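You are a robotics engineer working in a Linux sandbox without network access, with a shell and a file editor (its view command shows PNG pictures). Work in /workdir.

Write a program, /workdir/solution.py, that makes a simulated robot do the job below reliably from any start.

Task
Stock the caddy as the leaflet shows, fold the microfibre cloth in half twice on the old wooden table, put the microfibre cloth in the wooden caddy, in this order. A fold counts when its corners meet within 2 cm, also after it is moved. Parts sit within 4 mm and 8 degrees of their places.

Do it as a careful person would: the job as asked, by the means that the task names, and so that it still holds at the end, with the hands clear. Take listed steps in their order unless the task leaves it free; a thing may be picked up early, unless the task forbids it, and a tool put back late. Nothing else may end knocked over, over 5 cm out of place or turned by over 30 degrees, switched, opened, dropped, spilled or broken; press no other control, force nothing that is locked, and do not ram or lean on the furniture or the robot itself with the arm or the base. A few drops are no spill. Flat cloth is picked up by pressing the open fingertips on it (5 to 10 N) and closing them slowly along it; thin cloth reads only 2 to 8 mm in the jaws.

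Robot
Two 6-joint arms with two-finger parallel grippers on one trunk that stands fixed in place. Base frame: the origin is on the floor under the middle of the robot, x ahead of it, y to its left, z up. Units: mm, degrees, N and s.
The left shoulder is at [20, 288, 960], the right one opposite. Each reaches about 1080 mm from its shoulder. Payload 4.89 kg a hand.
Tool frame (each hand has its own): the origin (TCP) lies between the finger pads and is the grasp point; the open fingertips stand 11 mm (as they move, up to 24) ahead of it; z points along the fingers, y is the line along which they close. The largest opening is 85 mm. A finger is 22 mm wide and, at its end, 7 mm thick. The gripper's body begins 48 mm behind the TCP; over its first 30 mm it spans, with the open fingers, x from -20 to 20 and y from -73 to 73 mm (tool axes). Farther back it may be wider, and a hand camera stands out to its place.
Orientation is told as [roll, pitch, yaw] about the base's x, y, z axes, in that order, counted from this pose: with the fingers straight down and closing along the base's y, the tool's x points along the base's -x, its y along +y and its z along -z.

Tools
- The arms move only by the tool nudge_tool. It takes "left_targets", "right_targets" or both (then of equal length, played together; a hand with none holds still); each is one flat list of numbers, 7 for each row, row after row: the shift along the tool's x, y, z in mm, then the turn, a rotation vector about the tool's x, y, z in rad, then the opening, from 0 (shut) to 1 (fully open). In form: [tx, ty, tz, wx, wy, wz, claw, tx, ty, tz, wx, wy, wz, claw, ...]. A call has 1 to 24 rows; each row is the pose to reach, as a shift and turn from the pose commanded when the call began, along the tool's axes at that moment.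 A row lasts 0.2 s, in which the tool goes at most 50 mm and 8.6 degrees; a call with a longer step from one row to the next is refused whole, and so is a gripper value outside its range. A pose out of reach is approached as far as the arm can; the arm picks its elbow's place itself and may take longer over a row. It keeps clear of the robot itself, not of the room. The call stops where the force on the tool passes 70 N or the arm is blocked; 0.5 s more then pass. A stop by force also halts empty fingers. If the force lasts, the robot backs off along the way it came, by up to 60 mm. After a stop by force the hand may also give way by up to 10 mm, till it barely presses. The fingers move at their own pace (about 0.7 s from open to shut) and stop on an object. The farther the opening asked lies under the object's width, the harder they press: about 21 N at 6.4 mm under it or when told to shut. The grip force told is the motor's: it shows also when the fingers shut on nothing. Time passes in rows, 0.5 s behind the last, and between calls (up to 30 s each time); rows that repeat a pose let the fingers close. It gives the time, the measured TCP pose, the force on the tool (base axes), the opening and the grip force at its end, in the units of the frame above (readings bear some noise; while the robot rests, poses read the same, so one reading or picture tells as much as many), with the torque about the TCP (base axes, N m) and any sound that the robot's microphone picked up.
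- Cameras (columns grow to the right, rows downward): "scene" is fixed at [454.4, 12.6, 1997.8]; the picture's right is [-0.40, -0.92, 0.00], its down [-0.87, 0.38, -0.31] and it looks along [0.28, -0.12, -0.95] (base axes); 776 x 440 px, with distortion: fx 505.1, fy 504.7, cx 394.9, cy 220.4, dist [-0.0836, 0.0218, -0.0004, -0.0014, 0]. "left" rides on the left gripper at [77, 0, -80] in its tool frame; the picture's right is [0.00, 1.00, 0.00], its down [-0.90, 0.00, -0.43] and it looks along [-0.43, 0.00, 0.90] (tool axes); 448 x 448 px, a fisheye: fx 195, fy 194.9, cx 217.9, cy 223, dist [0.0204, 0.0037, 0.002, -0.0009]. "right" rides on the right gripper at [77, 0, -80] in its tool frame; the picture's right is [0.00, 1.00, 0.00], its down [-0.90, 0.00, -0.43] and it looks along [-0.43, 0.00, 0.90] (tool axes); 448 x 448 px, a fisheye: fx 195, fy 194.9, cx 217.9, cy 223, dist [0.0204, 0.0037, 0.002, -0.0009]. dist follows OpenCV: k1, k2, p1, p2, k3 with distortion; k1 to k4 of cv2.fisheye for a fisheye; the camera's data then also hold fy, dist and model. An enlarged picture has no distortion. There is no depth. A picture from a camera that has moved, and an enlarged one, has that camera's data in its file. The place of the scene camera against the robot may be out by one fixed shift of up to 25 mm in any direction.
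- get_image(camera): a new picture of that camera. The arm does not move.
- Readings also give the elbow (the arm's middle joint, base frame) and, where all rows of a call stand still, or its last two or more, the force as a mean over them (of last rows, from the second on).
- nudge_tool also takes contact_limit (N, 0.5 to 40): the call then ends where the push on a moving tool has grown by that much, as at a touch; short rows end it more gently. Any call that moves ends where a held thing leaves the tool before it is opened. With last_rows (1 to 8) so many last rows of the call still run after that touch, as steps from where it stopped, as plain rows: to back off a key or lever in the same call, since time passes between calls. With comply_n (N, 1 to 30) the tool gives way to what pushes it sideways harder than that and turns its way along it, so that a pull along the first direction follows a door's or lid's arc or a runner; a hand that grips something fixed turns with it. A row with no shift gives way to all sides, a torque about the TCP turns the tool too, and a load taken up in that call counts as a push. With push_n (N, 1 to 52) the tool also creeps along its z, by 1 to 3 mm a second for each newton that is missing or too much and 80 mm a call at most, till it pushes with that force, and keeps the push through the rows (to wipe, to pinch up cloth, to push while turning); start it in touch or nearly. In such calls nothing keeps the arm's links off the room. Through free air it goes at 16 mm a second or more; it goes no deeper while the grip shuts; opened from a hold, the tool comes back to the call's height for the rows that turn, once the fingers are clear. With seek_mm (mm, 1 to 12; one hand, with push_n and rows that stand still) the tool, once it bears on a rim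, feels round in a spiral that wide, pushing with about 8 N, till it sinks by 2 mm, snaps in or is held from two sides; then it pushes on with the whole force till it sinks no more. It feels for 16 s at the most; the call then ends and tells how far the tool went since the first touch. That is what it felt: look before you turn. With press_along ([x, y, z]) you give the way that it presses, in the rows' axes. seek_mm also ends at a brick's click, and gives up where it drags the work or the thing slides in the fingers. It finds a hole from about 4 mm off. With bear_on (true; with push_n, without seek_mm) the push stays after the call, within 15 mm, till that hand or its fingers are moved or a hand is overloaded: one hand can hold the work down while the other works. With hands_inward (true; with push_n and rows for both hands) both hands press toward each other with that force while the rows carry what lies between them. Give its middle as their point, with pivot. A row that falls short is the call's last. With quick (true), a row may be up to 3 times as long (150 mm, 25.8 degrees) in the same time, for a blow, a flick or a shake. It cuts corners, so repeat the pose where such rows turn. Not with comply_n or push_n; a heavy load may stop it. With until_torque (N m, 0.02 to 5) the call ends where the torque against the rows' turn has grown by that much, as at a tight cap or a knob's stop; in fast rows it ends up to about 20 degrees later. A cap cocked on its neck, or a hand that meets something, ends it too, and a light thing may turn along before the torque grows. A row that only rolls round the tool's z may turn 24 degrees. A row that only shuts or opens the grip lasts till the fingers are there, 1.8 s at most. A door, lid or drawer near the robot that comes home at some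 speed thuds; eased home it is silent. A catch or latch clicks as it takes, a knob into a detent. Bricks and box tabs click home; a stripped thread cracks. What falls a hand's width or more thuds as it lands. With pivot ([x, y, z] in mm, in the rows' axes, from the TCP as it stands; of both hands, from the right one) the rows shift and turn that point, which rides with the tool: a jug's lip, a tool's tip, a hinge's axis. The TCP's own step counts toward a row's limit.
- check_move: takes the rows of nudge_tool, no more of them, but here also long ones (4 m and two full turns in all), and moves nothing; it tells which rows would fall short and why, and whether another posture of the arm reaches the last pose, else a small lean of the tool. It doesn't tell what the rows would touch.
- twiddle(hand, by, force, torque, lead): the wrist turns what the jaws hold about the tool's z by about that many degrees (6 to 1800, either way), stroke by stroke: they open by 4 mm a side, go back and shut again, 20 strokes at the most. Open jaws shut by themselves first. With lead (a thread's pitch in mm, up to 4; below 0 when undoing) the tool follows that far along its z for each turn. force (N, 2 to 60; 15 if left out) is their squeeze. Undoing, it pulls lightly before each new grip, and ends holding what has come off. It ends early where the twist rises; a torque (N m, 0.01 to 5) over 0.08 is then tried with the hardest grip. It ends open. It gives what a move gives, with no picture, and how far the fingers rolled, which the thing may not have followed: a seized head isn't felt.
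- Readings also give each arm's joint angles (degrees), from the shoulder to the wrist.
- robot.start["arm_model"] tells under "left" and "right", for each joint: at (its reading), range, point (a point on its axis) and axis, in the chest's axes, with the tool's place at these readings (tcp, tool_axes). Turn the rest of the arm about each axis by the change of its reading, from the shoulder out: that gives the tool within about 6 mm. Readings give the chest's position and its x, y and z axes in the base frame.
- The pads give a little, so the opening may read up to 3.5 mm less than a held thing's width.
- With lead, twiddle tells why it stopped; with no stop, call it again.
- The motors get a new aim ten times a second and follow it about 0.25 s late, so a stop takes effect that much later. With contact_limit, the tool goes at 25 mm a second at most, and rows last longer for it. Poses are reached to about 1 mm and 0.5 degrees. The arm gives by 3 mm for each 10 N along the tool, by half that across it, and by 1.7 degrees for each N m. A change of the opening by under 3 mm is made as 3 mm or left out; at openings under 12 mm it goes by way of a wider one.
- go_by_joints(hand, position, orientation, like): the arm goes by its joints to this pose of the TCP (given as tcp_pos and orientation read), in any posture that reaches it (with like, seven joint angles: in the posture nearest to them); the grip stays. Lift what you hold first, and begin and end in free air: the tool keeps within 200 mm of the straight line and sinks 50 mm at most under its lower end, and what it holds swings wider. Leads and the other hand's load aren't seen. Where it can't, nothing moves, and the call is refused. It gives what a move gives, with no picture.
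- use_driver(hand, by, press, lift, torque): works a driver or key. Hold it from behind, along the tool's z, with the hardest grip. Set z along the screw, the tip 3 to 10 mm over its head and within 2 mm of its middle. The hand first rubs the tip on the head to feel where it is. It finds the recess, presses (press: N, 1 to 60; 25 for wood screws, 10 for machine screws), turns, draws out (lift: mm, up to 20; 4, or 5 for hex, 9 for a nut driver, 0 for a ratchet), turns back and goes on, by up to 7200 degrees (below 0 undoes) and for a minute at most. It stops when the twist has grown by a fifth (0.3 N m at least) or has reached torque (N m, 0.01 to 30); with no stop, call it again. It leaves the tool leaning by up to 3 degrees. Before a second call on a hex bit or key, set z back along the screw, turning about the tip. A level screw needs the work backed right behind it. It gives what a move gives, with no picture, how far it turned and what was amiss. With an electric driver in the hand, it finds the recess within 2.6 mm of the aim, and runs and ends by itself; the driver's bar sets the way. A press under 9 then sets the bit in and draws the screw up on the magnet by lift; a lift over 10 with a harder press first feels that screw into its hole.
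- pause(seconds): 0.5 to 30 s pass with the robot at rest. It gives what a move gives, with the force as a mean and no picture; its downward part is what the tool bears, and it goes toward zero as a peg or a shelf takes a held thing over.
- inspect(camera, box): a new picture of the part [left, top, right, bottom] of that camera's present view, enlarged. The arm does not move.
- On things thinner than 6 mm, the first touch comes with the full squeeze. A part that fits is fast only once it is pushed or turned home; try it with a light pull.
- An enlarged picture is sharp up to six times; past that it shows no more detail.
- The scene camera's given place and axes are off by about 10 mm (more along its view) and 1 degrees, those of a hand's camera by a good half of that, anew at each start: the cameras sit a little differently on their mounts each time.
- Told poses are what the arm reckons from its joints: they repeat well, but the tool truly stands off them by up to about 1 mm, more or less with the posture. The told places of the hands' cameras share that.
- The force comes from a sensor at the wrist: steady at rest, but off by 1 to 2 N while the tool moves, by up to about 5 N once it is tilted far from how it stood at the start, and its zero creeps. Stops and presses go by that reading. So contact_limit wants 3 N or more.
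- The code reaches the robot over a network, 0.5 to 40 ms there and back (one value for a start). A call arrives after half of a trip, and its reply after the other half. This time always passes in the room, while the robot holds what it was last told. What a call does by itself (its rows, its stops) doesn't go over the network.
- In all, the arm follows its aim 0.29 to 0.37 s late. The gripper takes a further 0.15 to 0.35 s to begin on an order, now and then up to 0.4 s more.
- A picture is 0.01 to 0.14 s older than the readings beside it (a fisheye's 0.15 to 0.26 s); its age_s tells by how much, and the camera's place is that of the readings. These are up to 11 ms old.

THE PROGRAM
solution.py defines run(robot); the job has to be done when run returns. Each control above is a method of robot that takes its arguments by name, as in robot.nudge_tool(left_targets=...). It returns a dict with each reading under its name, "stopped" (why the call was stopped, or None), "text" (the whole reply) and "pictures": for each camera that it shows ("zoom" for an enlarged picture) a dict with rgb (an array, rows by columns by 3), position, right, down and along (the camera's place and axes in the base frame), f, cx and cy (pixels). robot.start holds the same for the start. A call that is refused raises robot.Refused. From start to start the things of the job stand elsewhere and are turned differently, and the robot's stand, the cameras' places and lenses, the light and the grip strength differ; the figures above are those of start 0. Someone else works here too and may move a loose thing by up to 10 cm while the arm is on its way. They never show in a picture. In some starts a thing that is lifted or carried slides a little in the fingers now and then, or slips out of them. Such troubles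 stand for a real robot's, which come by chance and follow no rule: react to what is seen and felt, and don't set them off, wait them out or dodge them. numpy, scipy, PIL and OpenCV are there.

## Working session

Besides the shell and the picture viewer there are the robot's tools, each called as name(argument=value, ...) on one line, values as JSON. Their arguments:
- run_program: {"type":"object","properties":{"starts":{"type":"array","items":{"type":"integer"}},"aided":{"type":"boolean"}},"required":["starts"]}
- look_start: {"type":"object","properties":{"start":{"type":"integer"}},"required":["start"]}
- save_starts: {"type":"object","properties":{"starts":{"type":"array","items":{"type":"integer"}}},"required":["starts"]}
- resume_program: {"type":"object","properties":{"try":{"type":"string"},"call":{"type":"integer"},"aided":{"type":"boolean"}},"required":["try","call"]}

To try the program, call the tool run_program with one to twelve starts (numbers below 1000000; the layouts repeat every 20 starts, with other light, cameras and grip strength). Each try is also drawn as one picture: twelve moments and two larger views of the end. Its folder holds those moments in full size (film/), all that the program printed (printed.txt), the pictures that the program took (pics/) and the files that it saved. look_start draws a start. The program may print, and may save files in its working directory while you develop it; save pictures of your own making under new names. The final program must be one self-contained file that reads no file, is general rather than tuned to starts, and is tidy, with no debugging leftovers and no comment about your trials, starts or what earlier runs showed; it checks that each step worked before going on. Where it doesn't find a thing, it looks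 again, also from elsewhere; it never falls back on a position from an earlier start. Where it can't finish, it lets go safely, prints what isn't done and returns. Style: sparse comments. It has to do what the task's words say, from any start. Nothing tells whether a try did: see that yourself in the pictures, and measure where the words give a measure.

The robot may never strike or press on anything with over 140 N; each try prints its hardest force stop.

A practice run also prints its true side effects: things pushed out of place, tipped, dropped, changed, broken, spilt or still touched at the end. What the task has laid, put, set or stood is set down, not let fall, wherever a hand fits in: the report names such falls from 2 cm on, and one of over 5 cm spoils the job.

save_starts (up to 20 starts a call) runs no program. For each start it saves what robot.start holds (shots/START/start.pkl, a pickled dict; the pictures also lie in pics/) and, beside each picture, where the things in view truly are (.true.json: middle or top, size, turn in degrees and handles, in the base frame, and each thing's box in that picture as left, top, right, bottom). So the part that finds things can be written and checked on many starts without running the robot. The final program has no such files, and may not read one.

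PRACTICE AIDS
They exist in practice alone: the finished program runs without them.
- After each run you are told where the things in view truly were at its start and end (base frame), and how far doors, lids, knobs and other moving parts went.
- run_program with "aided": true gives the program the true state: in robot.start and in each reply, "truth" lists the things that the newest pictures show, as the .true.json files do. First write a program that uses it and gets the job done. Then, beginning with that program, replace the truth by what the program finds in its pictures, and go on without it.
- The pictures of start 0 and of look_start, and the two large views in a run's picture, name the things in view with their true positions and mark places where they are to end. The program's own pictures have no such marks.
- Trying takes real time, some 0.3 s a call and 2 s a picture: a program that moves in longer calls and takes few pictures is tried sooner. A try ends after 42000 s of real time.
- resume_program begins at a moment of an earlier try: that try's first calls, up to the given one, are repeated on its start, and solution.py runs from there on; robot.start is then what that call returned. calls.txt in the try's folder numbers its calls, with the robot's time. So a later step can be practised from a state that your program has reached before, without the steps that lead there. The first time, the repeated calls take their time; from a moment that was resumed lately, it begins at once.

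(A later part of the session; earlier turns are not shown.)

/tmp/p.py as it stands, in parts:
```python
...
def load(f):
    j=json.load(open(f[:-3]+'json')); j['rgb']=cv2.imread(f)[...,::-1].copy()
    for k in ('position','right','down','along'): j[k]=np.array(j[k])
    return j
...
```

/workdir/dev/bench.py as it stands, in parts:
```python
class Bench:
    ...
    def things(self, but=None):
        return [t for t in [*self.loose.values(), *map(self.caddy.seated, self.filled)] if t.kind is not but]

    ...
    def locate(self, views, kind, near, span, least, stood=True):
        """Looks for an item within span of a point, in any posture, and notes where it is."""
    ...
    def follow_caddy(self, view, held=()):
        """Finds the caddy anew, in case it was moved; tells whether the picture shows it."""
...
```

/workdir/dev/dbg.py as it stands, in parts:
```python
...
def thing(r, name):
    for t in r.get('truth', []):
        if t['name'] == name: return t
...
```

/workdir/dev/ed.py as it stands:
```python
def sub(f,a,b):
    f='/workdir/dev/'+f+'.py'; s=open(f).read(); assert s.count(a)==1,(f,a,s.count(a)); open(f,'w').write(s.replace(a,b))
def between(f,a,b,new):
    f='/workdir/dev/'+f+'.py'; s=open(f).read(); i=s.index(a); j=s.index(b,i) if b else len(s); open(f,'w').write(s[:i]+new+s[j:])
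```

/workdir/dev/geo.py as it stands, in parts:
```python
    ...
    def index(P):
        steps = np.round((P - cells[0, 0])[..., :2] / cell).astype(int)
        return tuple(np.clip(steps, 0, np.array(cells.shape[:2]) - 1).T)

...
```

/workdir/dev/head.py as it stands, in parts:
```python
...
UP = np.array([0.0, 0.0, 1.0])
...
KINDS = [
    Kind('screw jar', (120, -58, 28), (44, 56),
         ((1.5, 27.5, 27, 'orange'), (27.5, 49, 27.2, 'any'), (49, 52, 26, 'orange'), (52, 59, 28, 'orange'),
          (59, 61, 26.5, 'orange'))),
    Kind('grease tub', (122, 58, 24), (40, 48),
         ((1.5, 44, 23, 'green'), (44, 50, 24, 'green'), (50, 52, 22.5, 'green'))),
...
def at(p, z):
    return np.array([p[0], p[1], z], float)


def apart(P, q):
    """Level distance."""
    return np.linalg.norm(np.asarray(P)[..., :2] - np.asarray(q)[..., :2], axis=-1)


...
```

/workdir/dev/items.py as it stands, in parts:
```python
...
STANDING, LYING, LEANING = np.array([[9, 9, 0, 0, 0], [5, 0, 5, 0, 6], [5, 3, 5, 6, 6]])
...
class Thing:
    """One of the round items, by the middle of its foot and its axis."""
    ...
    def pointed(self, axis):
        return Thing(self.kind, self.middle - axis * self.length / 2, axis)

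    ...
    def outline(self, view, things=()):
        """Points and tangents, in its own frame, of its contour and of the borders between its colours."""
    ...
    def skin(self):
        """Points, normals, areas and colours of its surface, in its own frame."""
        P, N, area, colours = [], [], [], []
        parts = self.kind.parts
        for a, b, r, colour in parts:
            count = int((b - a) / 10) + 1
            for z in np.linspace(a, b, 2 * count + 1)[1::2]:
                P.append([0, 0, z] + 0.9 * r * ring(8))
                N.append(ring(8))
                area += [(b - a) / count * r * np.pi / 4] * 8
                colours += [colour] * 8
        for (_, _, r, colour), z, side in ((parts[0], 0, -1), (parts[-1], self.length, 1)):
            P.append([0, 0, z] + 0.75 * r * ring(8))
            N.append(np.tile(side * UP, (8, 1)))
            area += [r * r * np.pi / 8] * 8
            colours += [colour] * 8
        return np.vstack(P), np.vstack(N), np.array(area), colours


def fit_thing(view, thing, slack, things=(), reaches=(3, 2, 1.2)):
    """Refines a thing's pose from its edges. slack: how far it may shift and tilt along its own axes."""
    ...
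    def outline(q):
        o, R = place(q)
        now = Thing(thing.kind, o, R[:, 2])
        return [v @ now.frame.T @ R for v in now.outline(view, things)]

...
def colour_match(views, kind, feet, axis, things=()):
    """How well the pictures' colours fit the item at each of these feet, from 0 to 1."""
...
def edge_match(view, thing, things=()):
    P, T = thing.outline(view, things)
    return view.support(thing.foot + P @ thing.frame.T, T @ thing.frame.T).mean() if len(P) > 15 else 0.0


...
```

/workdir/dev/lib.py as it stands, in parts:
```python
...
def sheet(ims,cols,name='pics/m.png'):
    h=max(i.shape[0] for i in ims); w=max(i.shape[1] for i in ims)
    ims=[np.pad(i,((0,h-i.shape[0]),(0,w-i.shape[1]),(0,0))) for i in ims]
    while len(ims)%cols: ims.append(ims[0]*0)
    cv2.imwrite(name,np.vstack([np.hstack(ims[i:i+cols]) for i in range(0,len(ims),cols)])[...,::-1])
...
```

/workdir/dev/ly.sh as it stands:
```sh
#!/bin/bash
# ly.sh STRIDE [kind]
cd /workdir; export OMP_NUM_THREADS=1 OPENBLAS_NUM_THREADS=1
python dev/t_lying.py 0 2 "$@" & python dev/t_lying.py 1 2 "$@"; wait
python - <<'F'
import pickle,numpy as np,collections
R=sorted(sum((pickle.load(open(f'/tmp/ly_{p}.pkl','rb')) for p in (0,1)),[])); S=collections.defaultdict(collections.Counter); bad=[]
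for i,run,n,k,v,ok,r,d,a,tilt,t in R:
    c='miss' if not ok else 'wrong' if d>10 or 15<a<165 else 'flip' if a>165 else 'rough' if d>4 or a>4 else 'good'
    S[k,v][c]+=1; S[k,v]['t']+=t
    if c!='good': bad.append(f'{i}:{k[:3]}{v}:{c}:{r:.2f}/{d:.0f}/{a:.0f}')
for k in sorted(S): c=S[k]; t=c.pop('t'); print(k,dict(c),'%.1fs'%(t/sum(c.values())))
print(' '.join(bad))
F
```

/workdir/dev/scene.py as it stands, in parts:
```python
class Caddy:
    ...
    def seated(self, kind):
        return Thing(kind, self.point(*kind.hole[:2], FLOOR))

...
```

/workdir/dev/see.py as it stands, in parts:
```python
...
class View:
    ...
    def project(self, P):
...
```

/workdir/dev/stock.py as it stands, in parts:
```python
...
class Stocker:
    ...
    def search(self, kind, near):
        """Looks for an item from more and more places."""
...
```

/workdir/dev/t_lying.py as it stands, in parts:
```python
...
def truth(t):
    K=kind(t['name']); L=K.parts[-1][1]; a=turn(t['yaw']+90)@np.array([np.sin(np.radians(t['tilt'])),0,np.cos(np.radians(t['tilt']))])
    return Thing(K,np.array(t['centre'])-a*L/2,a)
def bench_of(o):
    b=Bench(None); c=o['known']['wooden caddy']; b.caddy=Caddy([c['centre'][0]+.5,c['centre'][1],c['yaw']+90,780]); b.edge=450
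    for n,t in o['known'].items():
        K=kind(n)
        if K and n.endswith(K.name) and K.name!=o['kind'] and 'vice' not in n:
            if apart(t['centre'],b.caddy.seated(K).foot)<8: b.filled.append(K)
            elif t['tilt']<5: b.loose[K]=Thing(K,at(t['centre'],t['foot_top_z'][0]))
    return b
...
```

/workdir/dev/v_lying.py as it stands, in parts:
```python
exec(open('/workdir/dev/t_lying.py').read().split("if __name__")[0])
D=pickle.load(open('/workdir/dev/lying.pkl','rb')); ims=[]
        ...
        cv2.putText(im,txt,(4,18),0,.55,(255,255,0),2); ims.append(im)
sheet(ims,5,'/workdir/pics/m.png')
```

```bash
cd /workdir && cat dev/replay.py; cat > dev/t_701.py <<'F'
exec(open('/workdir/dev/replay.py').read())
def note(*a,thing=None,**k):
    if a[0] in('locate','fallen'): print('    ',*[round(x,2) if isinstance(x,float) else x for x in a], *(() if thing is None else (thing.middle.round(1),thing.axis.round(2))))
LOG,TT=pickle.load(open('/workdir/runs/073_start701/log.pkl','rb'))
print([ (e['n'],e['tag']) for e in LOG][:60]); print(TT.keys())
F
python dev/t_701.py; sed -n 1,60p dev/t_lying.py
```

```text
"""Offline views of an unaided run: Run(name).view(n)"""
import os,glob,json; os.environ['PARTS']='head geo see items scene body bench stock'
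exec(open('/workdir/dev/lib.py').read())
class Run:
    def __init__(s,name):
        s.d=f'/workdir/runs/{name}/pics/'; st=pickle.load(open(f"/workdir/shots/{name.split('start')[1]}/start.pkl",'rb'))
        s.body=Body(type('R',(),{'start':st})); s.fix=np.zeros(6)
        s.names=sorted(os.path.basename(f)[:-5] for f in glob.glob(s.d+'*.json') if 'right' in f or 'zoom' in f)
    def view(s,n,w=85):
        f=s.d+[x for x in s.names if int(x[:3])==n][0]; pic=json.load(open(f+'.json')); pic['rgb']=cv2.imread(f+'.png')[...,::-1].copy()
        L=s.body.lens; A=np.array([pic[k] for k in('right','down','along')]).T; B=np.array([L[k] for k in('right','down','along')]).T
        R=Rot.from_matrix(A@B.T).as_matrix(); p=np.array(pic['position'])-R@L['position']
        if 'zoom' not in f: pic=dict(L,**pic)
        return View(pic,s.fix,(p,R,w))
    def calibrate(s):
        views=[s.view(int(x[:3])) for x in s.names[1:7]]
        pose,rating=find_caddy(views[0],(690,-250,1170),300,loose=True)
        poses=[find_caddy(v,pose,30,height=pose[3],loose=True)[0] for v in views]
        s.fix,s.pose,agree=calibrate(views,poses); print('calib',s.fix,s.pose,agree)
note=lambda *a,**k:None
[(3, ''), (5, ''), (7, ''), (9, ''), (12, ''), (14, 'survey [-1.8 -4.2  6.3 -2.7  0.6 -0.3]'), (17, 'caddy 0.8220198551616448'), (19, 'caddy 0.7153137402283869'), (23, 'reference 0.8083756635902307'), (25, 'caddy 0.7787982280551357'), (26, 'held 0.8290826795095255'), (28, 'caddy 0.8198149545266168'), (29, 'held 0.8510080171269221'), (31, 'caddy 0.9114586120033495'), (32, 'held 0.830231110788733'), (38, 'caddy 0.7964261298298013'), (40, 'caddy 0.6891100538750146'), (44, 'caddy 0.8295741561585056'), (46, 'caddy 0.8137861607324547'), (50, 'reference 0.872459990498125'), (52, 'caddy 0.8450240784559528'), (53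, 'held 0.7605635330129967'), (55, 'caddy 0.8678588382763031'), (56, 'held 0.6841905744089107'), (58, 'caddy 0.7377021357984322'), (59, 'held 0.8515743538273159'), (65, 'caddy 0.7687677666068051'), (67, 'caddy 0.7752232304670417'), (71, 'reference 0.8160343474341851'), (73, 'caddy 0.8317270267557854'), (74, 'held 0.8112427105742157'), (80, 'RETRY cleaner can'), (84, 'caddy 0.8871561029480487'), (86, 'caddy 0.7452591076692588'), (88, 'caddy 0.8283539016590867'), (90, 'caddy 0.7951878215936958'), (94, 'reference 0.8205924974655074'), (97, 'caddy 0.9498189687755277'), (98, 'held 0.8315636081773242'), (104, 'caddy 0.8492252795788688'), (106, 'caddy 0.8988076259875012'), (109, 'caddy 0.8483630724481898'), (111, 'caddy 0.8949172306624424'), (115, 'reference 0.665253194775099'), (121, 'RETRY oil bottle'), (125, 'caddy 0.8811740798579131'), (127, 'caddy 0.801096749799471'), (129, 'caddy 0.7734789398701448'), (131, 'caddy 0.7488988820049727'), (135, 'reference 0.7268456633560044'), (137, 'caddy 0.8167059869141033'), (138, 'held 0.7192899334624805'), (144, 'caddy 0.7174772007000632'), (147, 'caddy 0.901937322834102'), (149, 'caddy 0.8956361828861008'), (153, 'reference 0.8101823010055504'), (158, 'caddy 0.9285043983250979'), (160, 'caddy 0.7854518314703889'), (162, 'caddy 0.6106259219855061'), (166, 'caddy 0.9371661974067591')]
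dict_keys([('wooden caddy', False), ('orange screw jar', False), ('green grease tub', False), ('blue cleaner can', False), ('yellow oil bottle', False), ('small black torch', False), ('red round brush', False), ('microfibre cloth', False), ('old wooden table', True), ('wooden caddy', True), ('vice jaw', False), ('vice screw bar', False), ('leaflet', False), 'fix', 'pose', 'tune'])
"""python dev/t_lying.py PART NPARTS STRIDE [kind]: detection of lying items"""
exec(open('/workdir/dev/replay.py').read())
got=[]
def note(tag,*a,**k):
    if tag=='locate': got.append((a[3],k['thing']))
def truth(t):
    K=kind(t['name']); L=K.parts[-1][1]; a=turn(t['yaw']+90)@np.array([np.sin(np.radians(t['tilt'])),0,np.cos(np.radians(t['tilt']))])
    return Thing(K,np.array(t['centre'])-a*L/2,a)
def bench_of(o):
    b=Bench(None); c=o['known']['wooden caddy']; b.caddy=Caddy([c['centre'][0]+.5,c['centre'][1],c['yaw']+90,780]); b.edge=450
    for n,t in o['known'].items():
        K=kind(n)
        if K and n.endswith(K.name) and K.name!=o['kind'] and 'vice' not in n:
            if apart(t['centre'],b.caddy.seated(K).foot)<8: b.filled.append(K)
            elif t['tilt']<5: b.loose[K]=Thing(K,at(t['centre'],t['foot_top_z'][0]))
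    return b
if __name__=='__main__':
    D=pickle.load(open('/workdir/dev/lying.pkl','rb')); part,parts,stride=map(int,sys.argv[1:4]); res=[]; rng=np.random.default_rng(0)
    idx=[i for i,o in enumerate(D) if len(sys.argv)<5 or sys.argv[4] in o['kind']][::stride][part::parts]
    for i in idx:
        o=D[i]; b=bench_of(o); views=[V(e,o['fix']) for e in o['views']]; T=truth(o['true']); K=T.kind; b.follow_caddy(views[-1]); t0=time.process_time()
        rng=np.random.default_rng(i)
        if len(views)==1:
            a=turn(rng.normal()*2)@T.axis; b.loose[K]=Thing(K,T.middle+at(rng.normal(size=2)*2,0)-a*T.length/2,a)
            ok=b.locate(views,K,b.loose[K].middle,15,.22,False)
        else: ok=b.locate(views,K,T.middle+at(rng.normal(size=2)*30,0),200,.34,False)
        r,t=got[-1]
        res.append((i,o['run'],o['views'][-1]['n'],o['kind'],len(views),ok,r,np.linalg.norm(t.middle-T.middle) if t else 999,np.degrees(np.arccos(np.clip(t.axis@T.axis,-1,1))) if t else 0,o['true']['tilt'],time.process_time()-t0))
    pickle.dump(res,open(f'/tmp/ly_{part}.pkl','wb'))
```

```bash
cd /workdir && cat > dev/t_701.py <<'F'
exec(open('/workdir/dev/t_lying.py').read().split("if __name__")[0])
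def note(*a,thing=None,**k):
    if a[0] in('locate','fallen'): print('    ',*[round(x,2) if isinstance(x,float) else x for x in a], *(() if thing is None else (thing.middle.round(1),thing.axis.round(2))))
def load(run):
    global LOG,TT
    LOG,TT=pickle.load(open(f'/workdir/runs/{run}/log.pkl','rb'))
def state(n,name):
    known={}
    for e in LOG:
        if e['n']<=n:
            for t in e['truth'] or []:
                if 'centre' in t and not (t['name']=='wooden caddy' and t['centre'][2]<760): known[t['name']]=t
    e=[e for e in LOG if e['n']==n][0]; v=V(e,TT['fix']); b=bench_of(dict(known=known,kind=name)); b.follow_caddy(v)
    return v,b,[t for k,t in known.items() if k.endswith(name)][0]
def pic(v,things,others,c,h=110):
    c=v.project(np.array(c)[None])[0]; k=250/h
    M=np.array([[k,0,250-k*c[0]],[0,k,250-k*c[1]]]); im=cv2.warpAffine(v.rgb,M,(500,500),flags=cv2.INTER_CUBIC)
    for th,col in zip(things,((0,255,0),(255,0,0))):
        P,_=th.outline(v,others)
        if len(P):
            for u in v.project(th.foot+P@th.frame.T)@M[:,:2].T+M[:,2]: cv2.circle(im,(int(round(u[0])),int(round(u[1]))),1,col,-1)
    return im
if __name__=='__main__':
    ims=[]
    load('073_start701'); K=KINDS[4]
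    for n in (104,106,109):
        v,b,t=state(n,'torch'); T=Thing(K,at(t['centre'],750)); others=[b.caddy,*b.things(K)]
        f=fit_thing(v,T,STANDING,others)
        print(n,colour_match([v],K,T.foot[None],UP,others),edge_match(v,T,others),colour_match([v],K,f.foot[None],UP,others),edge_match(v,f,others))
        b.locate([v],K,T.middle,130,.42); ims.append(pic(v,[T]+([b.loose[K]] if K in b.loose else []),others,T.middle))
    load('073_start702'); K=KINDS[0]
    for n in (40,62,49):
        v,b,t=state(n,'screw jar'); T=truth(t); others=[b.caddy,*b.things(K)]
        f=fit_thing(v,T,LYING,others)
        print(n,colour_match([v],K,f.foot[None],f.axis,others),edge_match(v,f,others))
        b.locate([v],K,T.middle,15,.1,False); ims.append(pic(v,[T]+([b.loose[K]] if K in b.loose else []),others,T.middle))
    sheet(ims,3,'/workdir/pics/m.png')
F
python dev/t_701.py
```

```text
104 [0.68] 0.7995051566329642 [0.68] 0.884269337910698
     locate torch 1 130 0.6 [ 917.3 -113.5  808.8] [0. 0. 1.]
106 [0.3] 0.9997735832075958 [0.3] 0.9978708758602967
     fallen 0.54
     locate torch 1 130 0.54 [943.5 -80.8 765.5] [0.62 0.79 0.  ]
109 [0.61] 0.7886212944002504 [0.61] 0.8860932855365512
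     locate torch 1 130 0.54 [ 917.6 -113.8  808.8] [0. 0. 1.]
40 [0.82] 0.6039464121905632
     fallen 0.6
     locate screw jar 1 15 0.6 [ 695.7 -415.2  778. ] [0.86 0.5  0.  ]
62 [0.66] 0.5785393545561031
     fallen 0.74
     locate screw jar 1 15 0.74 [ 693.8 -414.3  778. ] [0.86 0.52 0.  ]
49 [0.83] 0.710200067636214
     fallen 0.67
     locate screw jar 1 15 0.67 [ 693.3 -414.6  778. ] [0.87 0.48 0.  ]
```

View /workdir/pics/m.png

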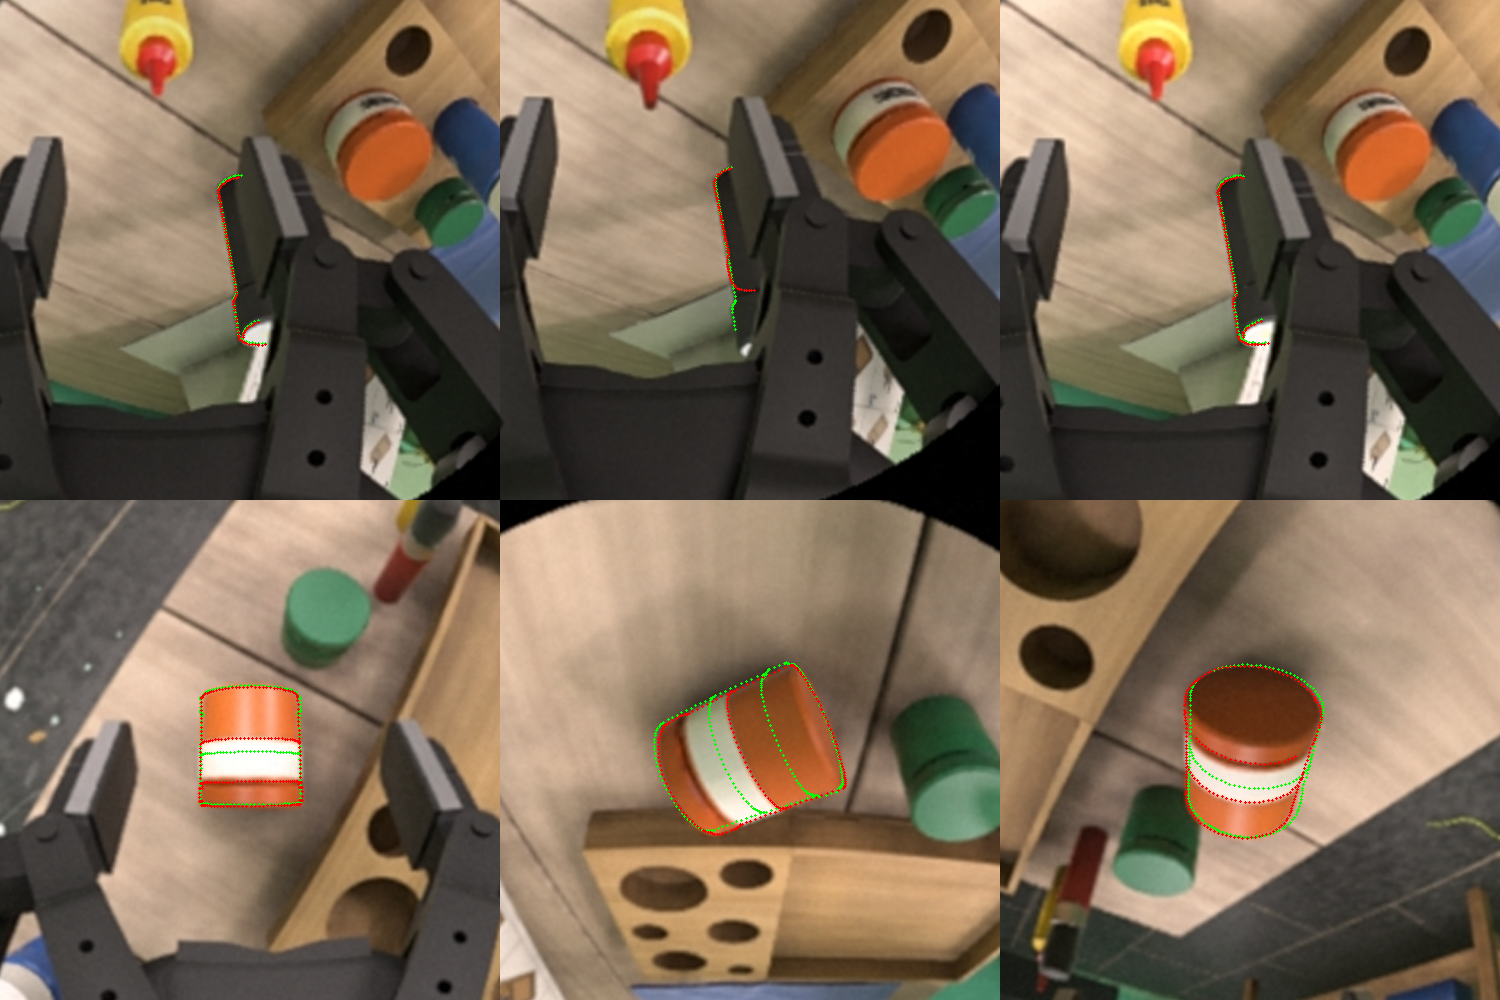

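```bash
cd /workdir && python - <<'F'
import glob,re,numpy as np
n=0;runs=0
for f in sorted(glob.glob('runs/0[3-7]*/notes.txt')):
    if int(f[5:8])<36: continue
    runs+=1
    for l in open(f):
        m=re.search(r'locate (.*?) 1 130 ([\d.]+) \[(.*?)\] tilt ([\d.]+) err \[(.*?)\] (\d+)',l)
        if m:
            e=np.array(m[5].split(),float); n+=1
            if float(m[2])>=.42 and np.linalg.norm(e)>10: print(f[5:17],l.strip()[:130])
print(runs,n)
F
for s in 704 710; do echo == $s; grep -A14 "DROPPED grease" runs/073_start$s/notes.txt | cut -c1-160; done
```

```text
048_start365 21    57 locate brush 1 130 0.55 [ 773.3 -376.5  761.5] tilt 90.00 err [ 44.3  -0.5 -41.5] 0
048_start367 71   173 locate torch 1 130 0.57 [ 847.9 -378.2  765.5] tilt 90.00 err [  -7.1 -102.2  -43.5] 0
048_start374 77   179 locate torch 1 130 0.85 [1035.1 -315.2  808.8] tilt 0.00 err [ 9.1 -5.2 -0.2] 0
069_start642 127   300 locate brush 1 130 0.58 [ 561.5 -394.3  803.5] tilt 0.00 err [ 8.5 -9.3  0.5] 0
070_start640 25    64 locate brush 1 130 0.42 [ 794.8 -403.   761.5] tilt 90.00 err [ 67.8 -10.  -41.5] 0
070_start640 82   190 locate oil bottle 1 130 0.58 [ 963.1 -368.1  801. ] tilt 0.00 err [ 8.1 -8.1  0. ] 0
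073_start701 106   227 locate torch 1 130 0.54 [943.5 -80.8 765.5] tilt 90.00 err [ 27.5  34.2 -43.5] 0
073_start708 179   413 locate brush 1 130 0.48 [ 697.5 -244.5  803.5] tilt 0.00 err [ -2.5 -10.5   0.5] 0
102 205
== 704
 83   194 DROPPED grease tub from [123.3  48.6  20.2] to [120.6  66.8  17.8] 42
 83   194 RETRY grease tub dropped
 87   200 caddy 0.84 [ 690.1 -135.8    2.8  779.2] err [ 0.1 -0.8 -0.2]
 89   203 caddy 0.83 [ 689.5 -136.2    2.7  779.2] err [-0.5 -1.2 -0.3]
 89   203 fallen 0.40
 89   203 locate grease tub 2 450 0.39 [806.5 -70.5 806. ] tilt 0.00 err [-0.5 -7.5  9. ] 42
 89   203 RESULT grease tub 120,66,17/42 ok 52.60
 89   203 plan 16 26.52 (0, 24)
 89   203 travel 24 10 [[807, -118, 902], [915, -216, 905], [971, -216, 905]]
 91   213 caddy 0.81 [ 689.6 -135.8    2.9  779.2] err [-0.4 -0.8 -0.1]
 91   213 locate cleaner can 1 15 0.73 [ 973.7 -211.7  806. ] tilt 0.00 err [-0.3 -0.7  0. ] 0
 93   214 caddy 0.78 [ 689.  -135.5    2.9  779.2] err [-1.  -0.5 -0.1]
 93   214 locate cleaner can 1 15 0.76 [ 973.4 -211.3  806. ] tilt 0.00 err [-0.6 -0.3  0. ] 0
 96   221 grip 38.10 38.00 [-1.1, 1.0, 0.2]
 97   221 reference 0.74 [ 0.2  0.3 -0.1] [-0.9 -0.   0.4]
== 710
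 75   182 DROPPED grease tub from [122.6  46.4  21.3] to [119.8  64.1  16.9] 55
 75   182 RETRY grease tub dropped
 79   189 caddy 0.88 [ 648.3 -140.7   -3.8  780.1] err [1.3 1.3 0.2]
 81   191 caddy 0.85 [ 648.1 -140.5   -3.7  780.1] err [1.1 1.5 0.3]
 81   191 fallen 0.51
 81   191 locate grease tub 2 450 0.51 [1254.9 -332.2  774. ] tilt 90.00 err [ 482.9 -248.2  -23. ] 55
 81   191 plan 16 -inf None
 81   191 plan 8 -inf None
 81   191 RETRY grease tub there is no room for the fingers
 85   202 caddy 0.92 [ 648.  -140.5   -3.7  780.1] err [1.  1.5 0.3]
 87   205 caddy 0.84 [ 648.1 -140.2   -3.8  780.1] err [1.1 1.8 0.2]
 87   205 fallen 0.57
 87   205 locate grease tub 2 450 0.56 [774.  -91.3 806. ] tilt 0.00 err [ 2.  -7.3  9. ] 55
 87   205 RESULT grease tub 119,64,16/55 ok 63.20
 87   205 plan 16 29.31 (0, 12)
```

```bash
cd /workdir && grep -h "locate .* 2 10 " runs/0[4-6]*/notes.txt | awk '{for(i=1;i<=NF;i++) if($i=="tilt") print $(i-1)}' | sort | uniq -c | sort -k1nr | head -20; cat > dev/t_711.py <<'F'
exec(open('/workdir/dev/t_701.py').read().split("if __name__=='__main__':\n    ims")[0])
ims=[]; load('073_start711'); K=KINDS[4]
for n in (187,189,192,194,197,201,203,206):
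    v,b,t=state(n,'torch'); T=truth(t); others=[b.caddy,*b.things(K)]; fs=[]
    for th in (T,T.pointed(-T.axis)):
        f=fit_thing(v,th,LYING,others); fs.append(f)
        print(n,f.middle.round(1),f.axis.round(2),colour_match([v],K,f.foot[None],f.axis,others),edge_match(v,f,others))
    ims.append(pic(v,fs,others,T.middle,80))
sheet(ims,4,'/workdir/pics/m.png')
F
python dev/t_711.py; grep -n "KINDS = " -A16 dev/*.py | grep -v "^dev/e\|^dev/t_" | head -30
```

```text
    107 ]
     36 786.5]
     36 809.5]
     36 814.8]
      1 782.]
187 [ 947.2 -165.   765. ] [0.23 0.97 0.03] [0.71] 0.927894660431318
187 [ 947.6 -163.3  765.1] [-0.23 -0.97 -0.03] [0.81] 0.6994891533245885
189 [ 947.6 -164.9  765. ] [0.24 0.97 0.03] [0.73] 0.9489677259022844
189 [ 947.9 -163.5  765.1] [-0.23 -0.97 -0.03] [0.85] 0.6377325238685106
192 [ 947.4 -163.7  765. ] [0.23 0.97 0.03] [0.43] 0.800409834760668
192 [ 947.3 -162.7  765.1] [-0.24 -0.97 -0.03] [0.59] 0.6384714421338313
194 [ 948.1 -164.   765. ] [0.25 0.97 0.03] [0.2] 0.7242794424182578
194 [ 948.4 -162.8  765.1] [-0.26 -0.97 -0.03] [0.36] 0.783205654054031
197 [ 947.5 -164.3  765. ] [0.24 0.97 0.03] [0.67] 0.8517439886298811
197 [ 947.9 -162.8  765.1] [-0.22 -0.98 -0.03] [0.8] 0.5680339855664539
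201 [ 947.9 -165.1  765. ] [0.24 0.97 0.03] [0.67] 0.8256342271568243
201 [ 947.7 -164.1  765. ] [-0.21 -0.98 -0.03] [0.8] 0.5797725208932212
203 [ 947.8 -166.1  765. ] [0.24 0.97 0.03] [0.37] 0.8544271231687032
203 [ 947.7 -164.4  765. ] [-0.21 -0.98 -0.03] [0.7] 0.5782575456616822
206 [ 948.3 -164.9  765. ] [0.25 0.97 0.03] [0.75] 0.7403451825064964
206 [ 949.1 -163.6  765.1] [-0.21 -0.98 -0.03] [0.36] 0.5244487599535563
dev/head.py:27:KINDS = [
dev/head.py-28-    Kind('screw jar', (120, -58, 28), (44, 56),
dev/head.py-29-         ((1.5, 27.5, 27, 'orange'), (27.5, 49, 27.2, 'any'), (49, 52, 26, 'orange'), (52, 59, 28, 'orange'),
dev/head.py-30-          (59, 61, 26.5, 'orange'))),
dev/head.py-31-    Kind('grease tub', (122, 58, 24), (40, 48),
dev/head.py-32-         ((1.5, 44, 23, 'green'), (44, 50, 24, 'green'), (50, 52, 22.5, 'green'))),
dev/head.py-33-    Kind('cleaner can', (76, 0, 20), (76, 38),
dev/head.py-34-         ((1.5, 87, 19, 'blue'), (87, 90, 17, 'blue'), (90, 109, 18, 'white'), (109, 112, 15.6, 'white'))),
dev/head.py-35-    Kind('oil bottle', (69, -76, 16), (52, 30),
dev/head.py-36-         ((1.5, 68, 15, 'yellow'), (68, 79.5, 7.7, 'red'), (79.5, 90, 3.6, 'red'), (90, 102, 1.8, 'red'))),
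dev/head.py-37-    Kind('torch', (138, 1, 14), (99, 31),
dev/head.py-38-         ((1.5, 94, 13, 'black'), (94, 116, 15.5, 'black'), (116, 117.5, 13, 'white'))),
dev/head.py-39-    Kind('brush', (69, 76, 12), (51, 22),
dev/head.py-40-         ((1.5, 61, 11, 'red'), (61, 75.5, 10.3, 'steel'), (75.5, 87, 10.5, 'grey'), (87, 96, 11.5, 'grey'),
dev/head.py-41-          (96, 107, 8.7, 'grey'))),
dev/head.py-42-]
dev/head.py-43-# Hue rises from the first figure to the second and falls from the third to the fourth; then saturation's rise.
```

View /workdir/pics/m.png

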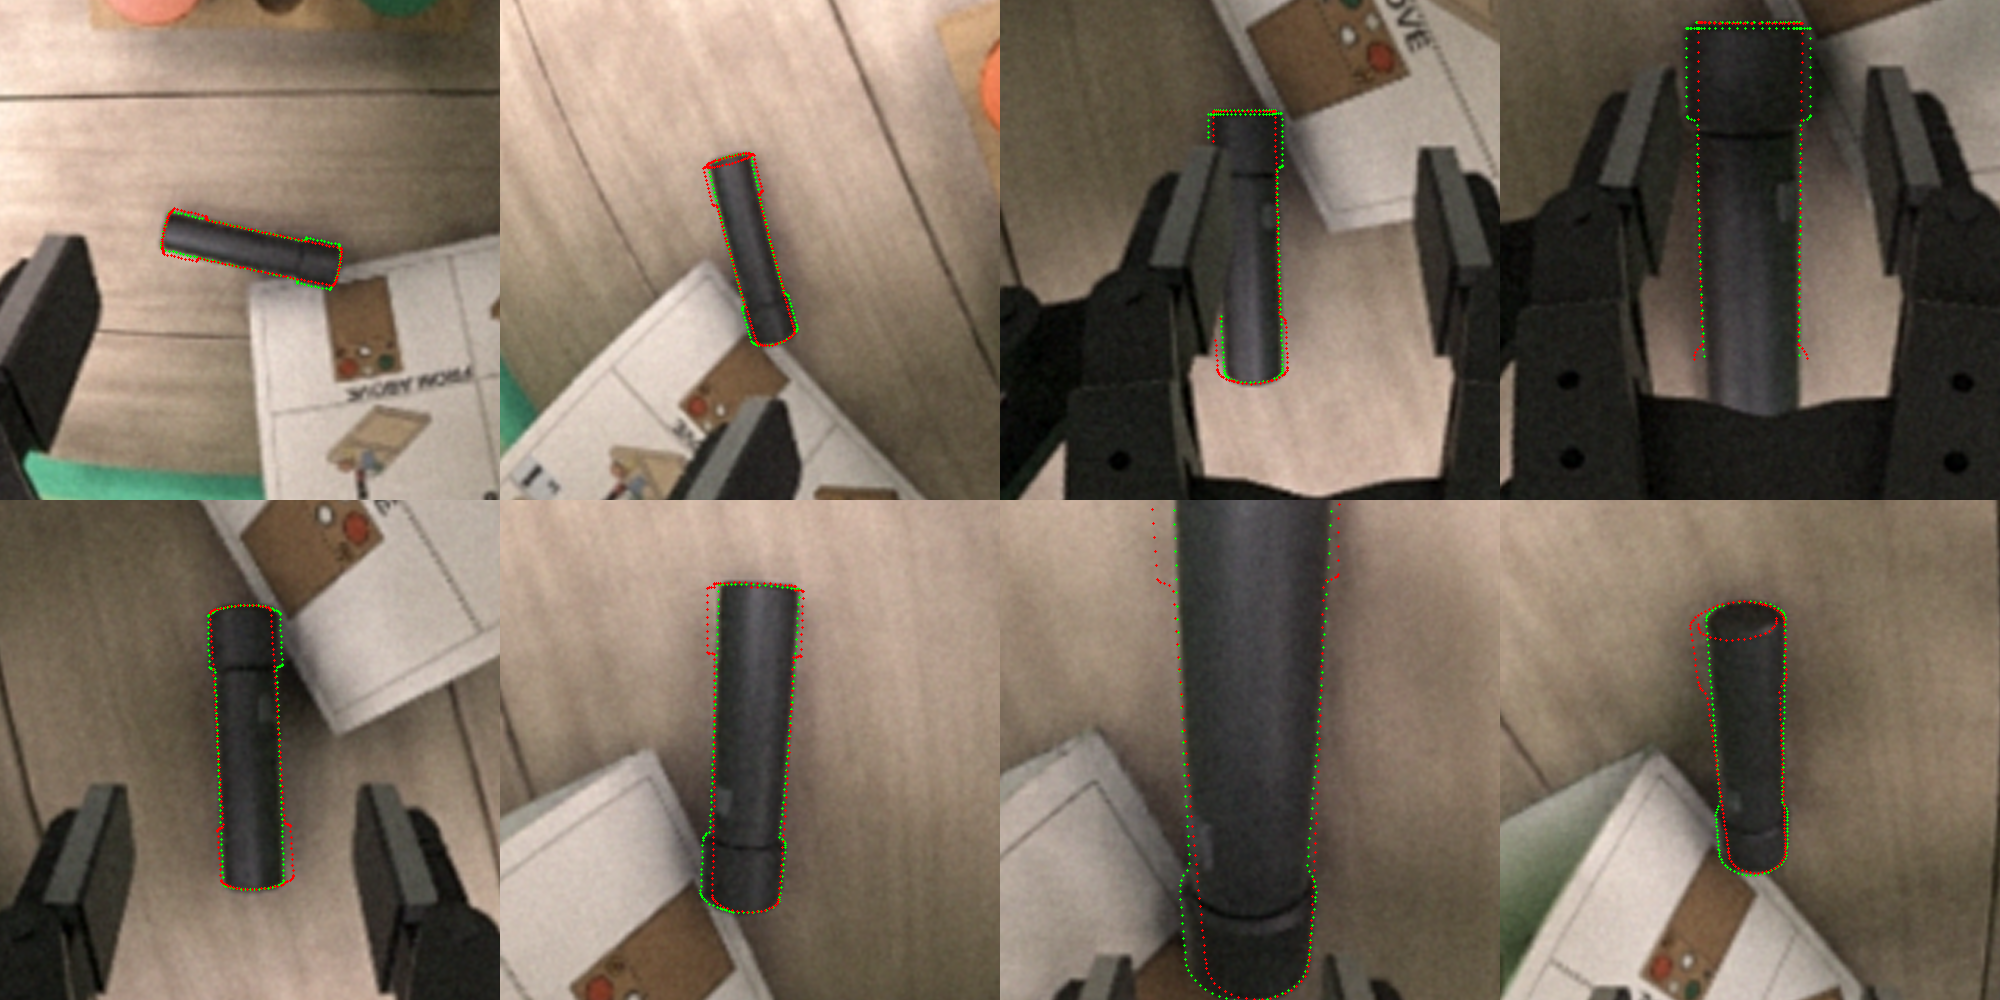

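```bash
cd /workdir && (time dev/ly.sh 1 torch) 2>&1 | tail -8; cat dev/t_det.py | head -50
```

```text
('torch', 1) {'good': 36, 'rough': 7, 'flip': 7, 'wrong': 2} 1.4s
('torch', 2) {'good': 24, 'rough': 6, 'flip': 3, 'wrong': 2} 3.5s
47:tor1:rough:0.38/4/2 83:tor1:flip:0.37/3/173 84:tor1:flip:0.27/3/172 85:tor1:wrong:0.40/19/165 86:tor1:wrong:0.38/19/163 87:tor2:rough:0.59/2/5 88:tor2:rough:0.51/2/5 89:tor2:rough:0.53/2/4 102:tor1:flip:0.36/1/169 103:tor1:rough:0.35/2/9 104:tor1:rough:0.38/2/9 105:tor2:flip:0.40/9/173 106:tor2:flip:0.40/8/172 131:tor2:wrong:0.48/27/21 146:tor1:rough:0.50/2/5 147:tor1:rough:0.24/8/4 148:tor2:flip:0.44/9/174 167:tor1:flip:0.38/2/178 168:tor2:wrong:0.46/26/24 169:tor2:rough:0.44/7/3 197:tor1:rough:0.29/8/3 262:tor1:flip:0.33/2/173 263:tor1:rough:0.36/9/7 264:tor2:rough:0.46/3/7 265:tor1:flip:0.33/3/174 282:tor1:flip:0.26/8/177 283:tor2:rough:0.38/8/2

real	1m53.930s
user	3m33.741s
sys	0m2.626s
"""offline detection: rating and error of each item from the survey pictures, and the best false rating"""
import os; os.environ['PARTS']='head geo see items scene body bench'
exec(open('/workdir/dev/lib.py').read())
got=[]
def note(tag,*a,**k):
    if tag=='locate': got.append((a[3],k['thing']))
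out=[]
for s,L,T,fix in logs():
    tr=truths(T); views=[V(e,fix) for e in L[:6]]
    b=Bench(None); b.caddy=Caddy(T['pose']) if 'pose' in T else None
    if b.caddy is None:
        pose,_=find_caddy(views[0],(690,-250,1170),300,loose=True); b.caddy=Caddy(pose)
    b.edge=500; row=[]
    for K in KINDS:
        b.locate(views,K,at(b.caddy.pose,0)+[60,-120,0],380,.2); r,t=got[-1]
        row.append('%.2f/%.1f'%(r,apart(t.foot,tr[K.name].foot) if t and K.name in tr else -1))
    print(s,len(L),*row,flush=True)
```

```bash
cd /workdir && cat dev/lib.py; grep -n "def shows" -B2 -A14 dev/see.py; grep -n "def tint" -A32 dev/see.py; sed -n 43,60p dev/head.py
```

```text
import sys,pickle,os,time
for f in os.environ.get('PARTS','head geo see').split():
    exec(open(f'/workdir/dev/{f}.py').read())
np.set_printoptions(precision=2, suppress=True, linewidth=200)
def load(r): return pickle.load(open(f'/workdir/runs/{r}/log.pkl','rb'))
def V(e,fix=np.zeros(6)): return View(e['pic'],fix,(e['p'],e['R'],e['w']))
def sheet(ims,cols,name='pics/m.png'):
    h=max(i.shape[0] for i in ims); w=max(i.shape[1] for i in ims)
    ims=[np.pad(i,((0,h-i.shape[0]),(0,w-i.shape[1]),(0,0))) for i in ims]
    while len(ims)%cols: ims.append(ims[0]*0)
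    cv2.imwrite(name,np.vstack([np.hstack(ims[i:i+cols]) for i in range(0,len(ims),cols)])[...,::-1])
def dots(im,uv,col=(0,255,255),k=1):
    for u in uv*k+(k-1)/2:
        if 0<=u[0]<im.shape[1]-.5 and 0<=u[1]<im.shape[0]-.5: im[int(round(u[1])),int(round(u[0]))]=col
    return im
kind=lambda n:([k for k in KINDS if k.name.split()[-1] in n]+[None])[0]
def logs(): 
    F=pickle.load(open('/workdir/dev/fix.pkl','rb'))
    for s in range(4):
        L,T=load(f'014_start{s}'); yield s,[e for e in L if e['pic'].get('model')=='fisheye'],T,F[s]
    for s in (4,5,6,7,8,9,14,19):
        L,T=load(f'016_start{s}'); yield s,L,T,T['fix']
def truths(T): return {kind(n).name:Thing(kind(n),at(t['centre'],t['foot_top_z'][0])) for k,t in T.items() if isinstance(k,tuple) for n in [k[0]] if kind(n) and 'oil can' not in n and 'green oil' not in n and t['size'][2]<125 and 'vice' not in n}
78-        return self.tints[colour]
79-
80:    def shows(self, colour, P):
81-        uv = np.clip(np.round(self.project(P)).astype(int), 0, np.array(self.rgb.shape[1::-1]) - 1)
82-        return self.tint(colour)[uv[..., 1], uv[..., 0]]
83-
84-    def edges(self, P, T, reach, image=None):
85-        """The strongest edge within reach (px) of each point, across its tangent: place, normal, strength."""
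86-        uv = self.project(P)
87-        t = unit(self.project(P + 0.2 * T) - uv)
88-        n = t[:, ::-1] * [1, -1]
89-        s = np.arange(-reach - 2.5, reach + 2.6, 0.5)
90-        cut = 0
91-        for k in (-1, 0, 1):
92-            q = ((uv + k * t)[:, None] + n[:, None] * s[:, None]).astype('f4')
93-            cut = cut + cv2.remap(self.tone if image is None else image, q[..., 0], q[..., 1], cv2.INTER_CUBIC,
94-                                  borderMode=cv2.BORDER_REPLICATE) / 3
64:    def tint(self, colour):
65-        """How well each pixel fits a colour, from 0 to 1."""
66-        if self.tints is None:
67-            h, s, v = cv2.split(cv2.cvtColor(cv2.GaussianBlur(self.rgb.astype('f4') / 255, (0, 0), 0.6),
68-                                             cv2.COLOR_RGB2HSV))
69-            h, burnt, v = (h + 60) % 360 - 60, ramp(v, 0.9, 0.97), v / np.percentile(v, 85)
70-            self.tints = {name: ramp(h, a, b) * ramp(h, d, c) * ramp(s, *strong) * ramp(v, 0.06, 0.14)
71-                          for name, (a, b, c, d, strong) in HUES.items()}
72-            light_yellow = burnt * ramp(h, 48, 54) * ramp(h, 68, 62) * ramp(s, 0.14, 0.28)
73-            self.tints.update(white=ramp(s, 0.36, 0.16) * ramp(v, 0.25, 0.55), any=np.ones_like(v),
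74-                              black=ramp(v, 0.5, 0.33) * ramp(s, 0.55, 0.38), pale=1 - s,
75-                              grey=ramp(v, 0.85, 0.55) * ramp(s * ramp(v, 0, 0.3), 0.4, 0.24),
76-                              steel=1 - 0.8 * self.tints['red'], burnt=burnt * ramp(s, 0.45, 0.3),
77-                              yellow=np.maximum(self.tints['yellow'], light_yellow))
78-        return self.tints[colour]
79-
80-    def shows(self, colour, P):
81-        uv = np.clip(np.round(self.project(P)).astype(int), 0, np.array(self.rgb.shape[1::-1]) - 1)
82-        return self.tint(colour)[uv[..., 1], uv[..., 0]]
83-
84-    def edges(self, P, T, reach, image=None):
85-        """The strongest edge within reach (px) of each point, across its tangent: place, normal, strength."""
86-        uv = self.project(P)
87-        t = unit(self.project(P + 0.2 * T) - uv)
88-        n = t[:, ::-1] * [1, -1]
89-        s = np.arange(-reach - 2.5, reach + 2.6, 0.5)
90-        cut = 0
91-        for k in (-1, 0, 1):
92-            q = ((uv + k * t)[:, None] + n[:, None] * s[:, None]).astype('f4')
93-            cut = cut + cv2.remap(self.tone if image is None else image, q[..., 0], q[..., 1], cv2.INTER_CUBIC,
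94-                                  borderMode=cv2.BORDER_REPLICATE) / 3
95-        g = np.linalg.norm(np.atleast_3d(gaussian_filter1d(cut, 1.5, axis=1, order=1)), axis=2)
96-        peaks = g * (g >= maximum_filter(g, (1, 3))) * np.exp(-0.5 * (s / reach) ** 2)
# Hue rises from the first figure to the second and falls from the third to the fourth; then saturation's rise.
HUES = {'red': (-20, -8, 12, 17, (0.3, 0.5)), 'orange': (8, 13, 23, 28, (0.2, 0.45)),
        'yellow': (34, 39, 54, 64, (0.52, 0.66)), 'green': (70, 100, 165, 185, (0.08, 0.2)),
        'blue': (192, 206, 235, 255, (0.14, 0.3))}


class Failed(Exception):
    """The job can't go on."""


class Retry(Exception):
    """This attempt at a step came to nothing."""


def unit(v):
    v = np.asarray(v, float)
    return v / np.maximum(np.linalg.norm(v, axis=-1, keepdims=True), 1e-9)
```

```bash
cd /workdir && cp dev/items.py bak/items_073.py && cp dev/bench.py bak/bench_073.py && cp dev/stock.py bak/stock_073.py && cat > dev/t_torch.py <<'F'
"""standing torch: survey, sight, seated views of aided runs"""
exec(open('/workdir/dev/t_701.py').read().split("if __name__=='__main__':\n    ims")[0])
got=[]
def note(tag,*a,**k):
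    if tag=='locate': got.append((a[3],k['thing']))
import re
K=KINDS[int(sys.argv[2]) if len(sys.argv)>2 else 4]; res={'survey':[],'sight':[],'check':[]}
for d in sorted(glob.glob('/workdir/runs/052_*')+glob.glob('/workdir/runs/048_*')+glob.glob('/workdir/runs/073_*')):
    load(os.path.basename(d)); N=open(d+'/notes.txt').read().splitlines()
    for l in N:
        m=re.match(r' *(\d+) +\d+ locate '+K.name+r' (\d) (\d+) ([\d.]+) .*\] (\d+)$',l)
        if not m or m[5]!='0' or m[3] not in('380','15','10'): continue
        n=int(m[1]); v,b,t=state(n,K.name); T=Thing(K,at(t['centre'],t['foot_top_z'][0])); k=int(m[2])
        if apart(T.foot,b.caddy.seated(K).foot)>8 and m[3]=='10': continue
        views=[V(e,TT['fix']) for e in LOG if e['n']<=n][-k:]
        if m[3]=='380': b.loose={q:x for q,x in b.loose.items() if KINDS.index(q)<KINDS.index(K)}; b.caddy=Caddy(TT['pose']) if 0 else b.caddy
        b.locate(views,K,T.middle+([20,-20,0] if k==6 else [1,-1,0]),{'380':250,'15':15,'10':10}[m[3]],.2); r,th=got[-1]
        res[{'380':'survey','15':'sight','10':'check'}[m[3]]].append((r,np.linalg.norm(th.foot-T.foot) if th else 999))
for k,v in res.items():
    v=np.array(v); print(k,len(v),'rating pct 0/10/50',np.percentile(v[:,0],[0,10,50]),'err 50/90/100',np.percentile(v[:,1],[50,90,100]),'bad',(v[:,1]>7).sum())
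F
export OMP_NUM_THREADS=1; time python dev/t_torch.py a
python - <<'F'
exec(open('/workdir/dev/ed.py').read())
sub('items',"colours += [colour] * 8\n        for (_","colours += [colour if b - a >= 2 else 'any'] * 8\n        for (_")
F
time python dev/t_torch.py b; dev/ly.sh 1 torch
```

```text
survey 36 rating pct 0/10/50 [0.47 0.63 0.75] err 50/90/100 [1.69 3.44 6.56] bad 0
sight 80 rating pct 0/10/50 [0.37 0.64 0.76] err 50/90/100 [1.81 2.77 5.67] bad 0
check 24 rating pct 0/10/50 [0.52 0.56 0.61] err 50/90/100 [1.16 2.28 3.54] bad 0
survey 36 rating pct 0/10/50 [0.46 0.63 0.75] err 50/90/100 [1.69 3.44 6.56] bad 0
sight 80 rating pct 0/10/50 [0.39 0.63 0.76] err 50/90/100 [1.81 2.77 5.67] bad 0
check 24 rating pct 0/10/50 [0.52 0.56 0.61] err 50/90/100 [1.16 2.27 3.54] bad 0
('torch', 1) {'good': 38, 'rough': 10, 'flip': 4} 1.4s
('torch', 2) {'good': 24, 'rough': 7, 'flip': 3, 'wrong': 1} 3.6s
47:tor1:rough:0.49/4/2 50:tor2:rough:0.65/6/3 83:tor1:rough:0.46/3/4 84:tor1:rough:0.30/3/4 85:tor1:rough:0.41/4/4 86:tor1:rough:0.36/3/4 87:tor2:rough:0.77/2/5 88:tor2:rough:0.69/2/4 89:tor2:rough:0.68/2/4 102:tor1:flip:0.43/1/169 103:tor1:flip:0.35/9/173 104:tor1:rough:0.39/2/9 105:tor2:flip:0.47/8/173 106:tor2:flip:0.50/8/172 131:tor2:wrong:0.54/27/21 146:tor1:rough:0.55/2/5 147:tor1:flip:0.28/9/173 148:tor2:flip:0.51/9/174 169:tor2:rough:0.51/7/4 197:tor1:rough:0.32/8/3 262:tor1:flip:0.40/2/173 263:tor1:rough:0.42/9/7 264:tor2:rough:0.51/9/7 282:tor1:rough:0.28/9/2 283:tor2:rough:0.47/10/2
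real	1m57.057s
user	1m46.540s
sys	0m4.710s

real	1m53.438s
user	1m45.615s
sys	0m3.987s
```

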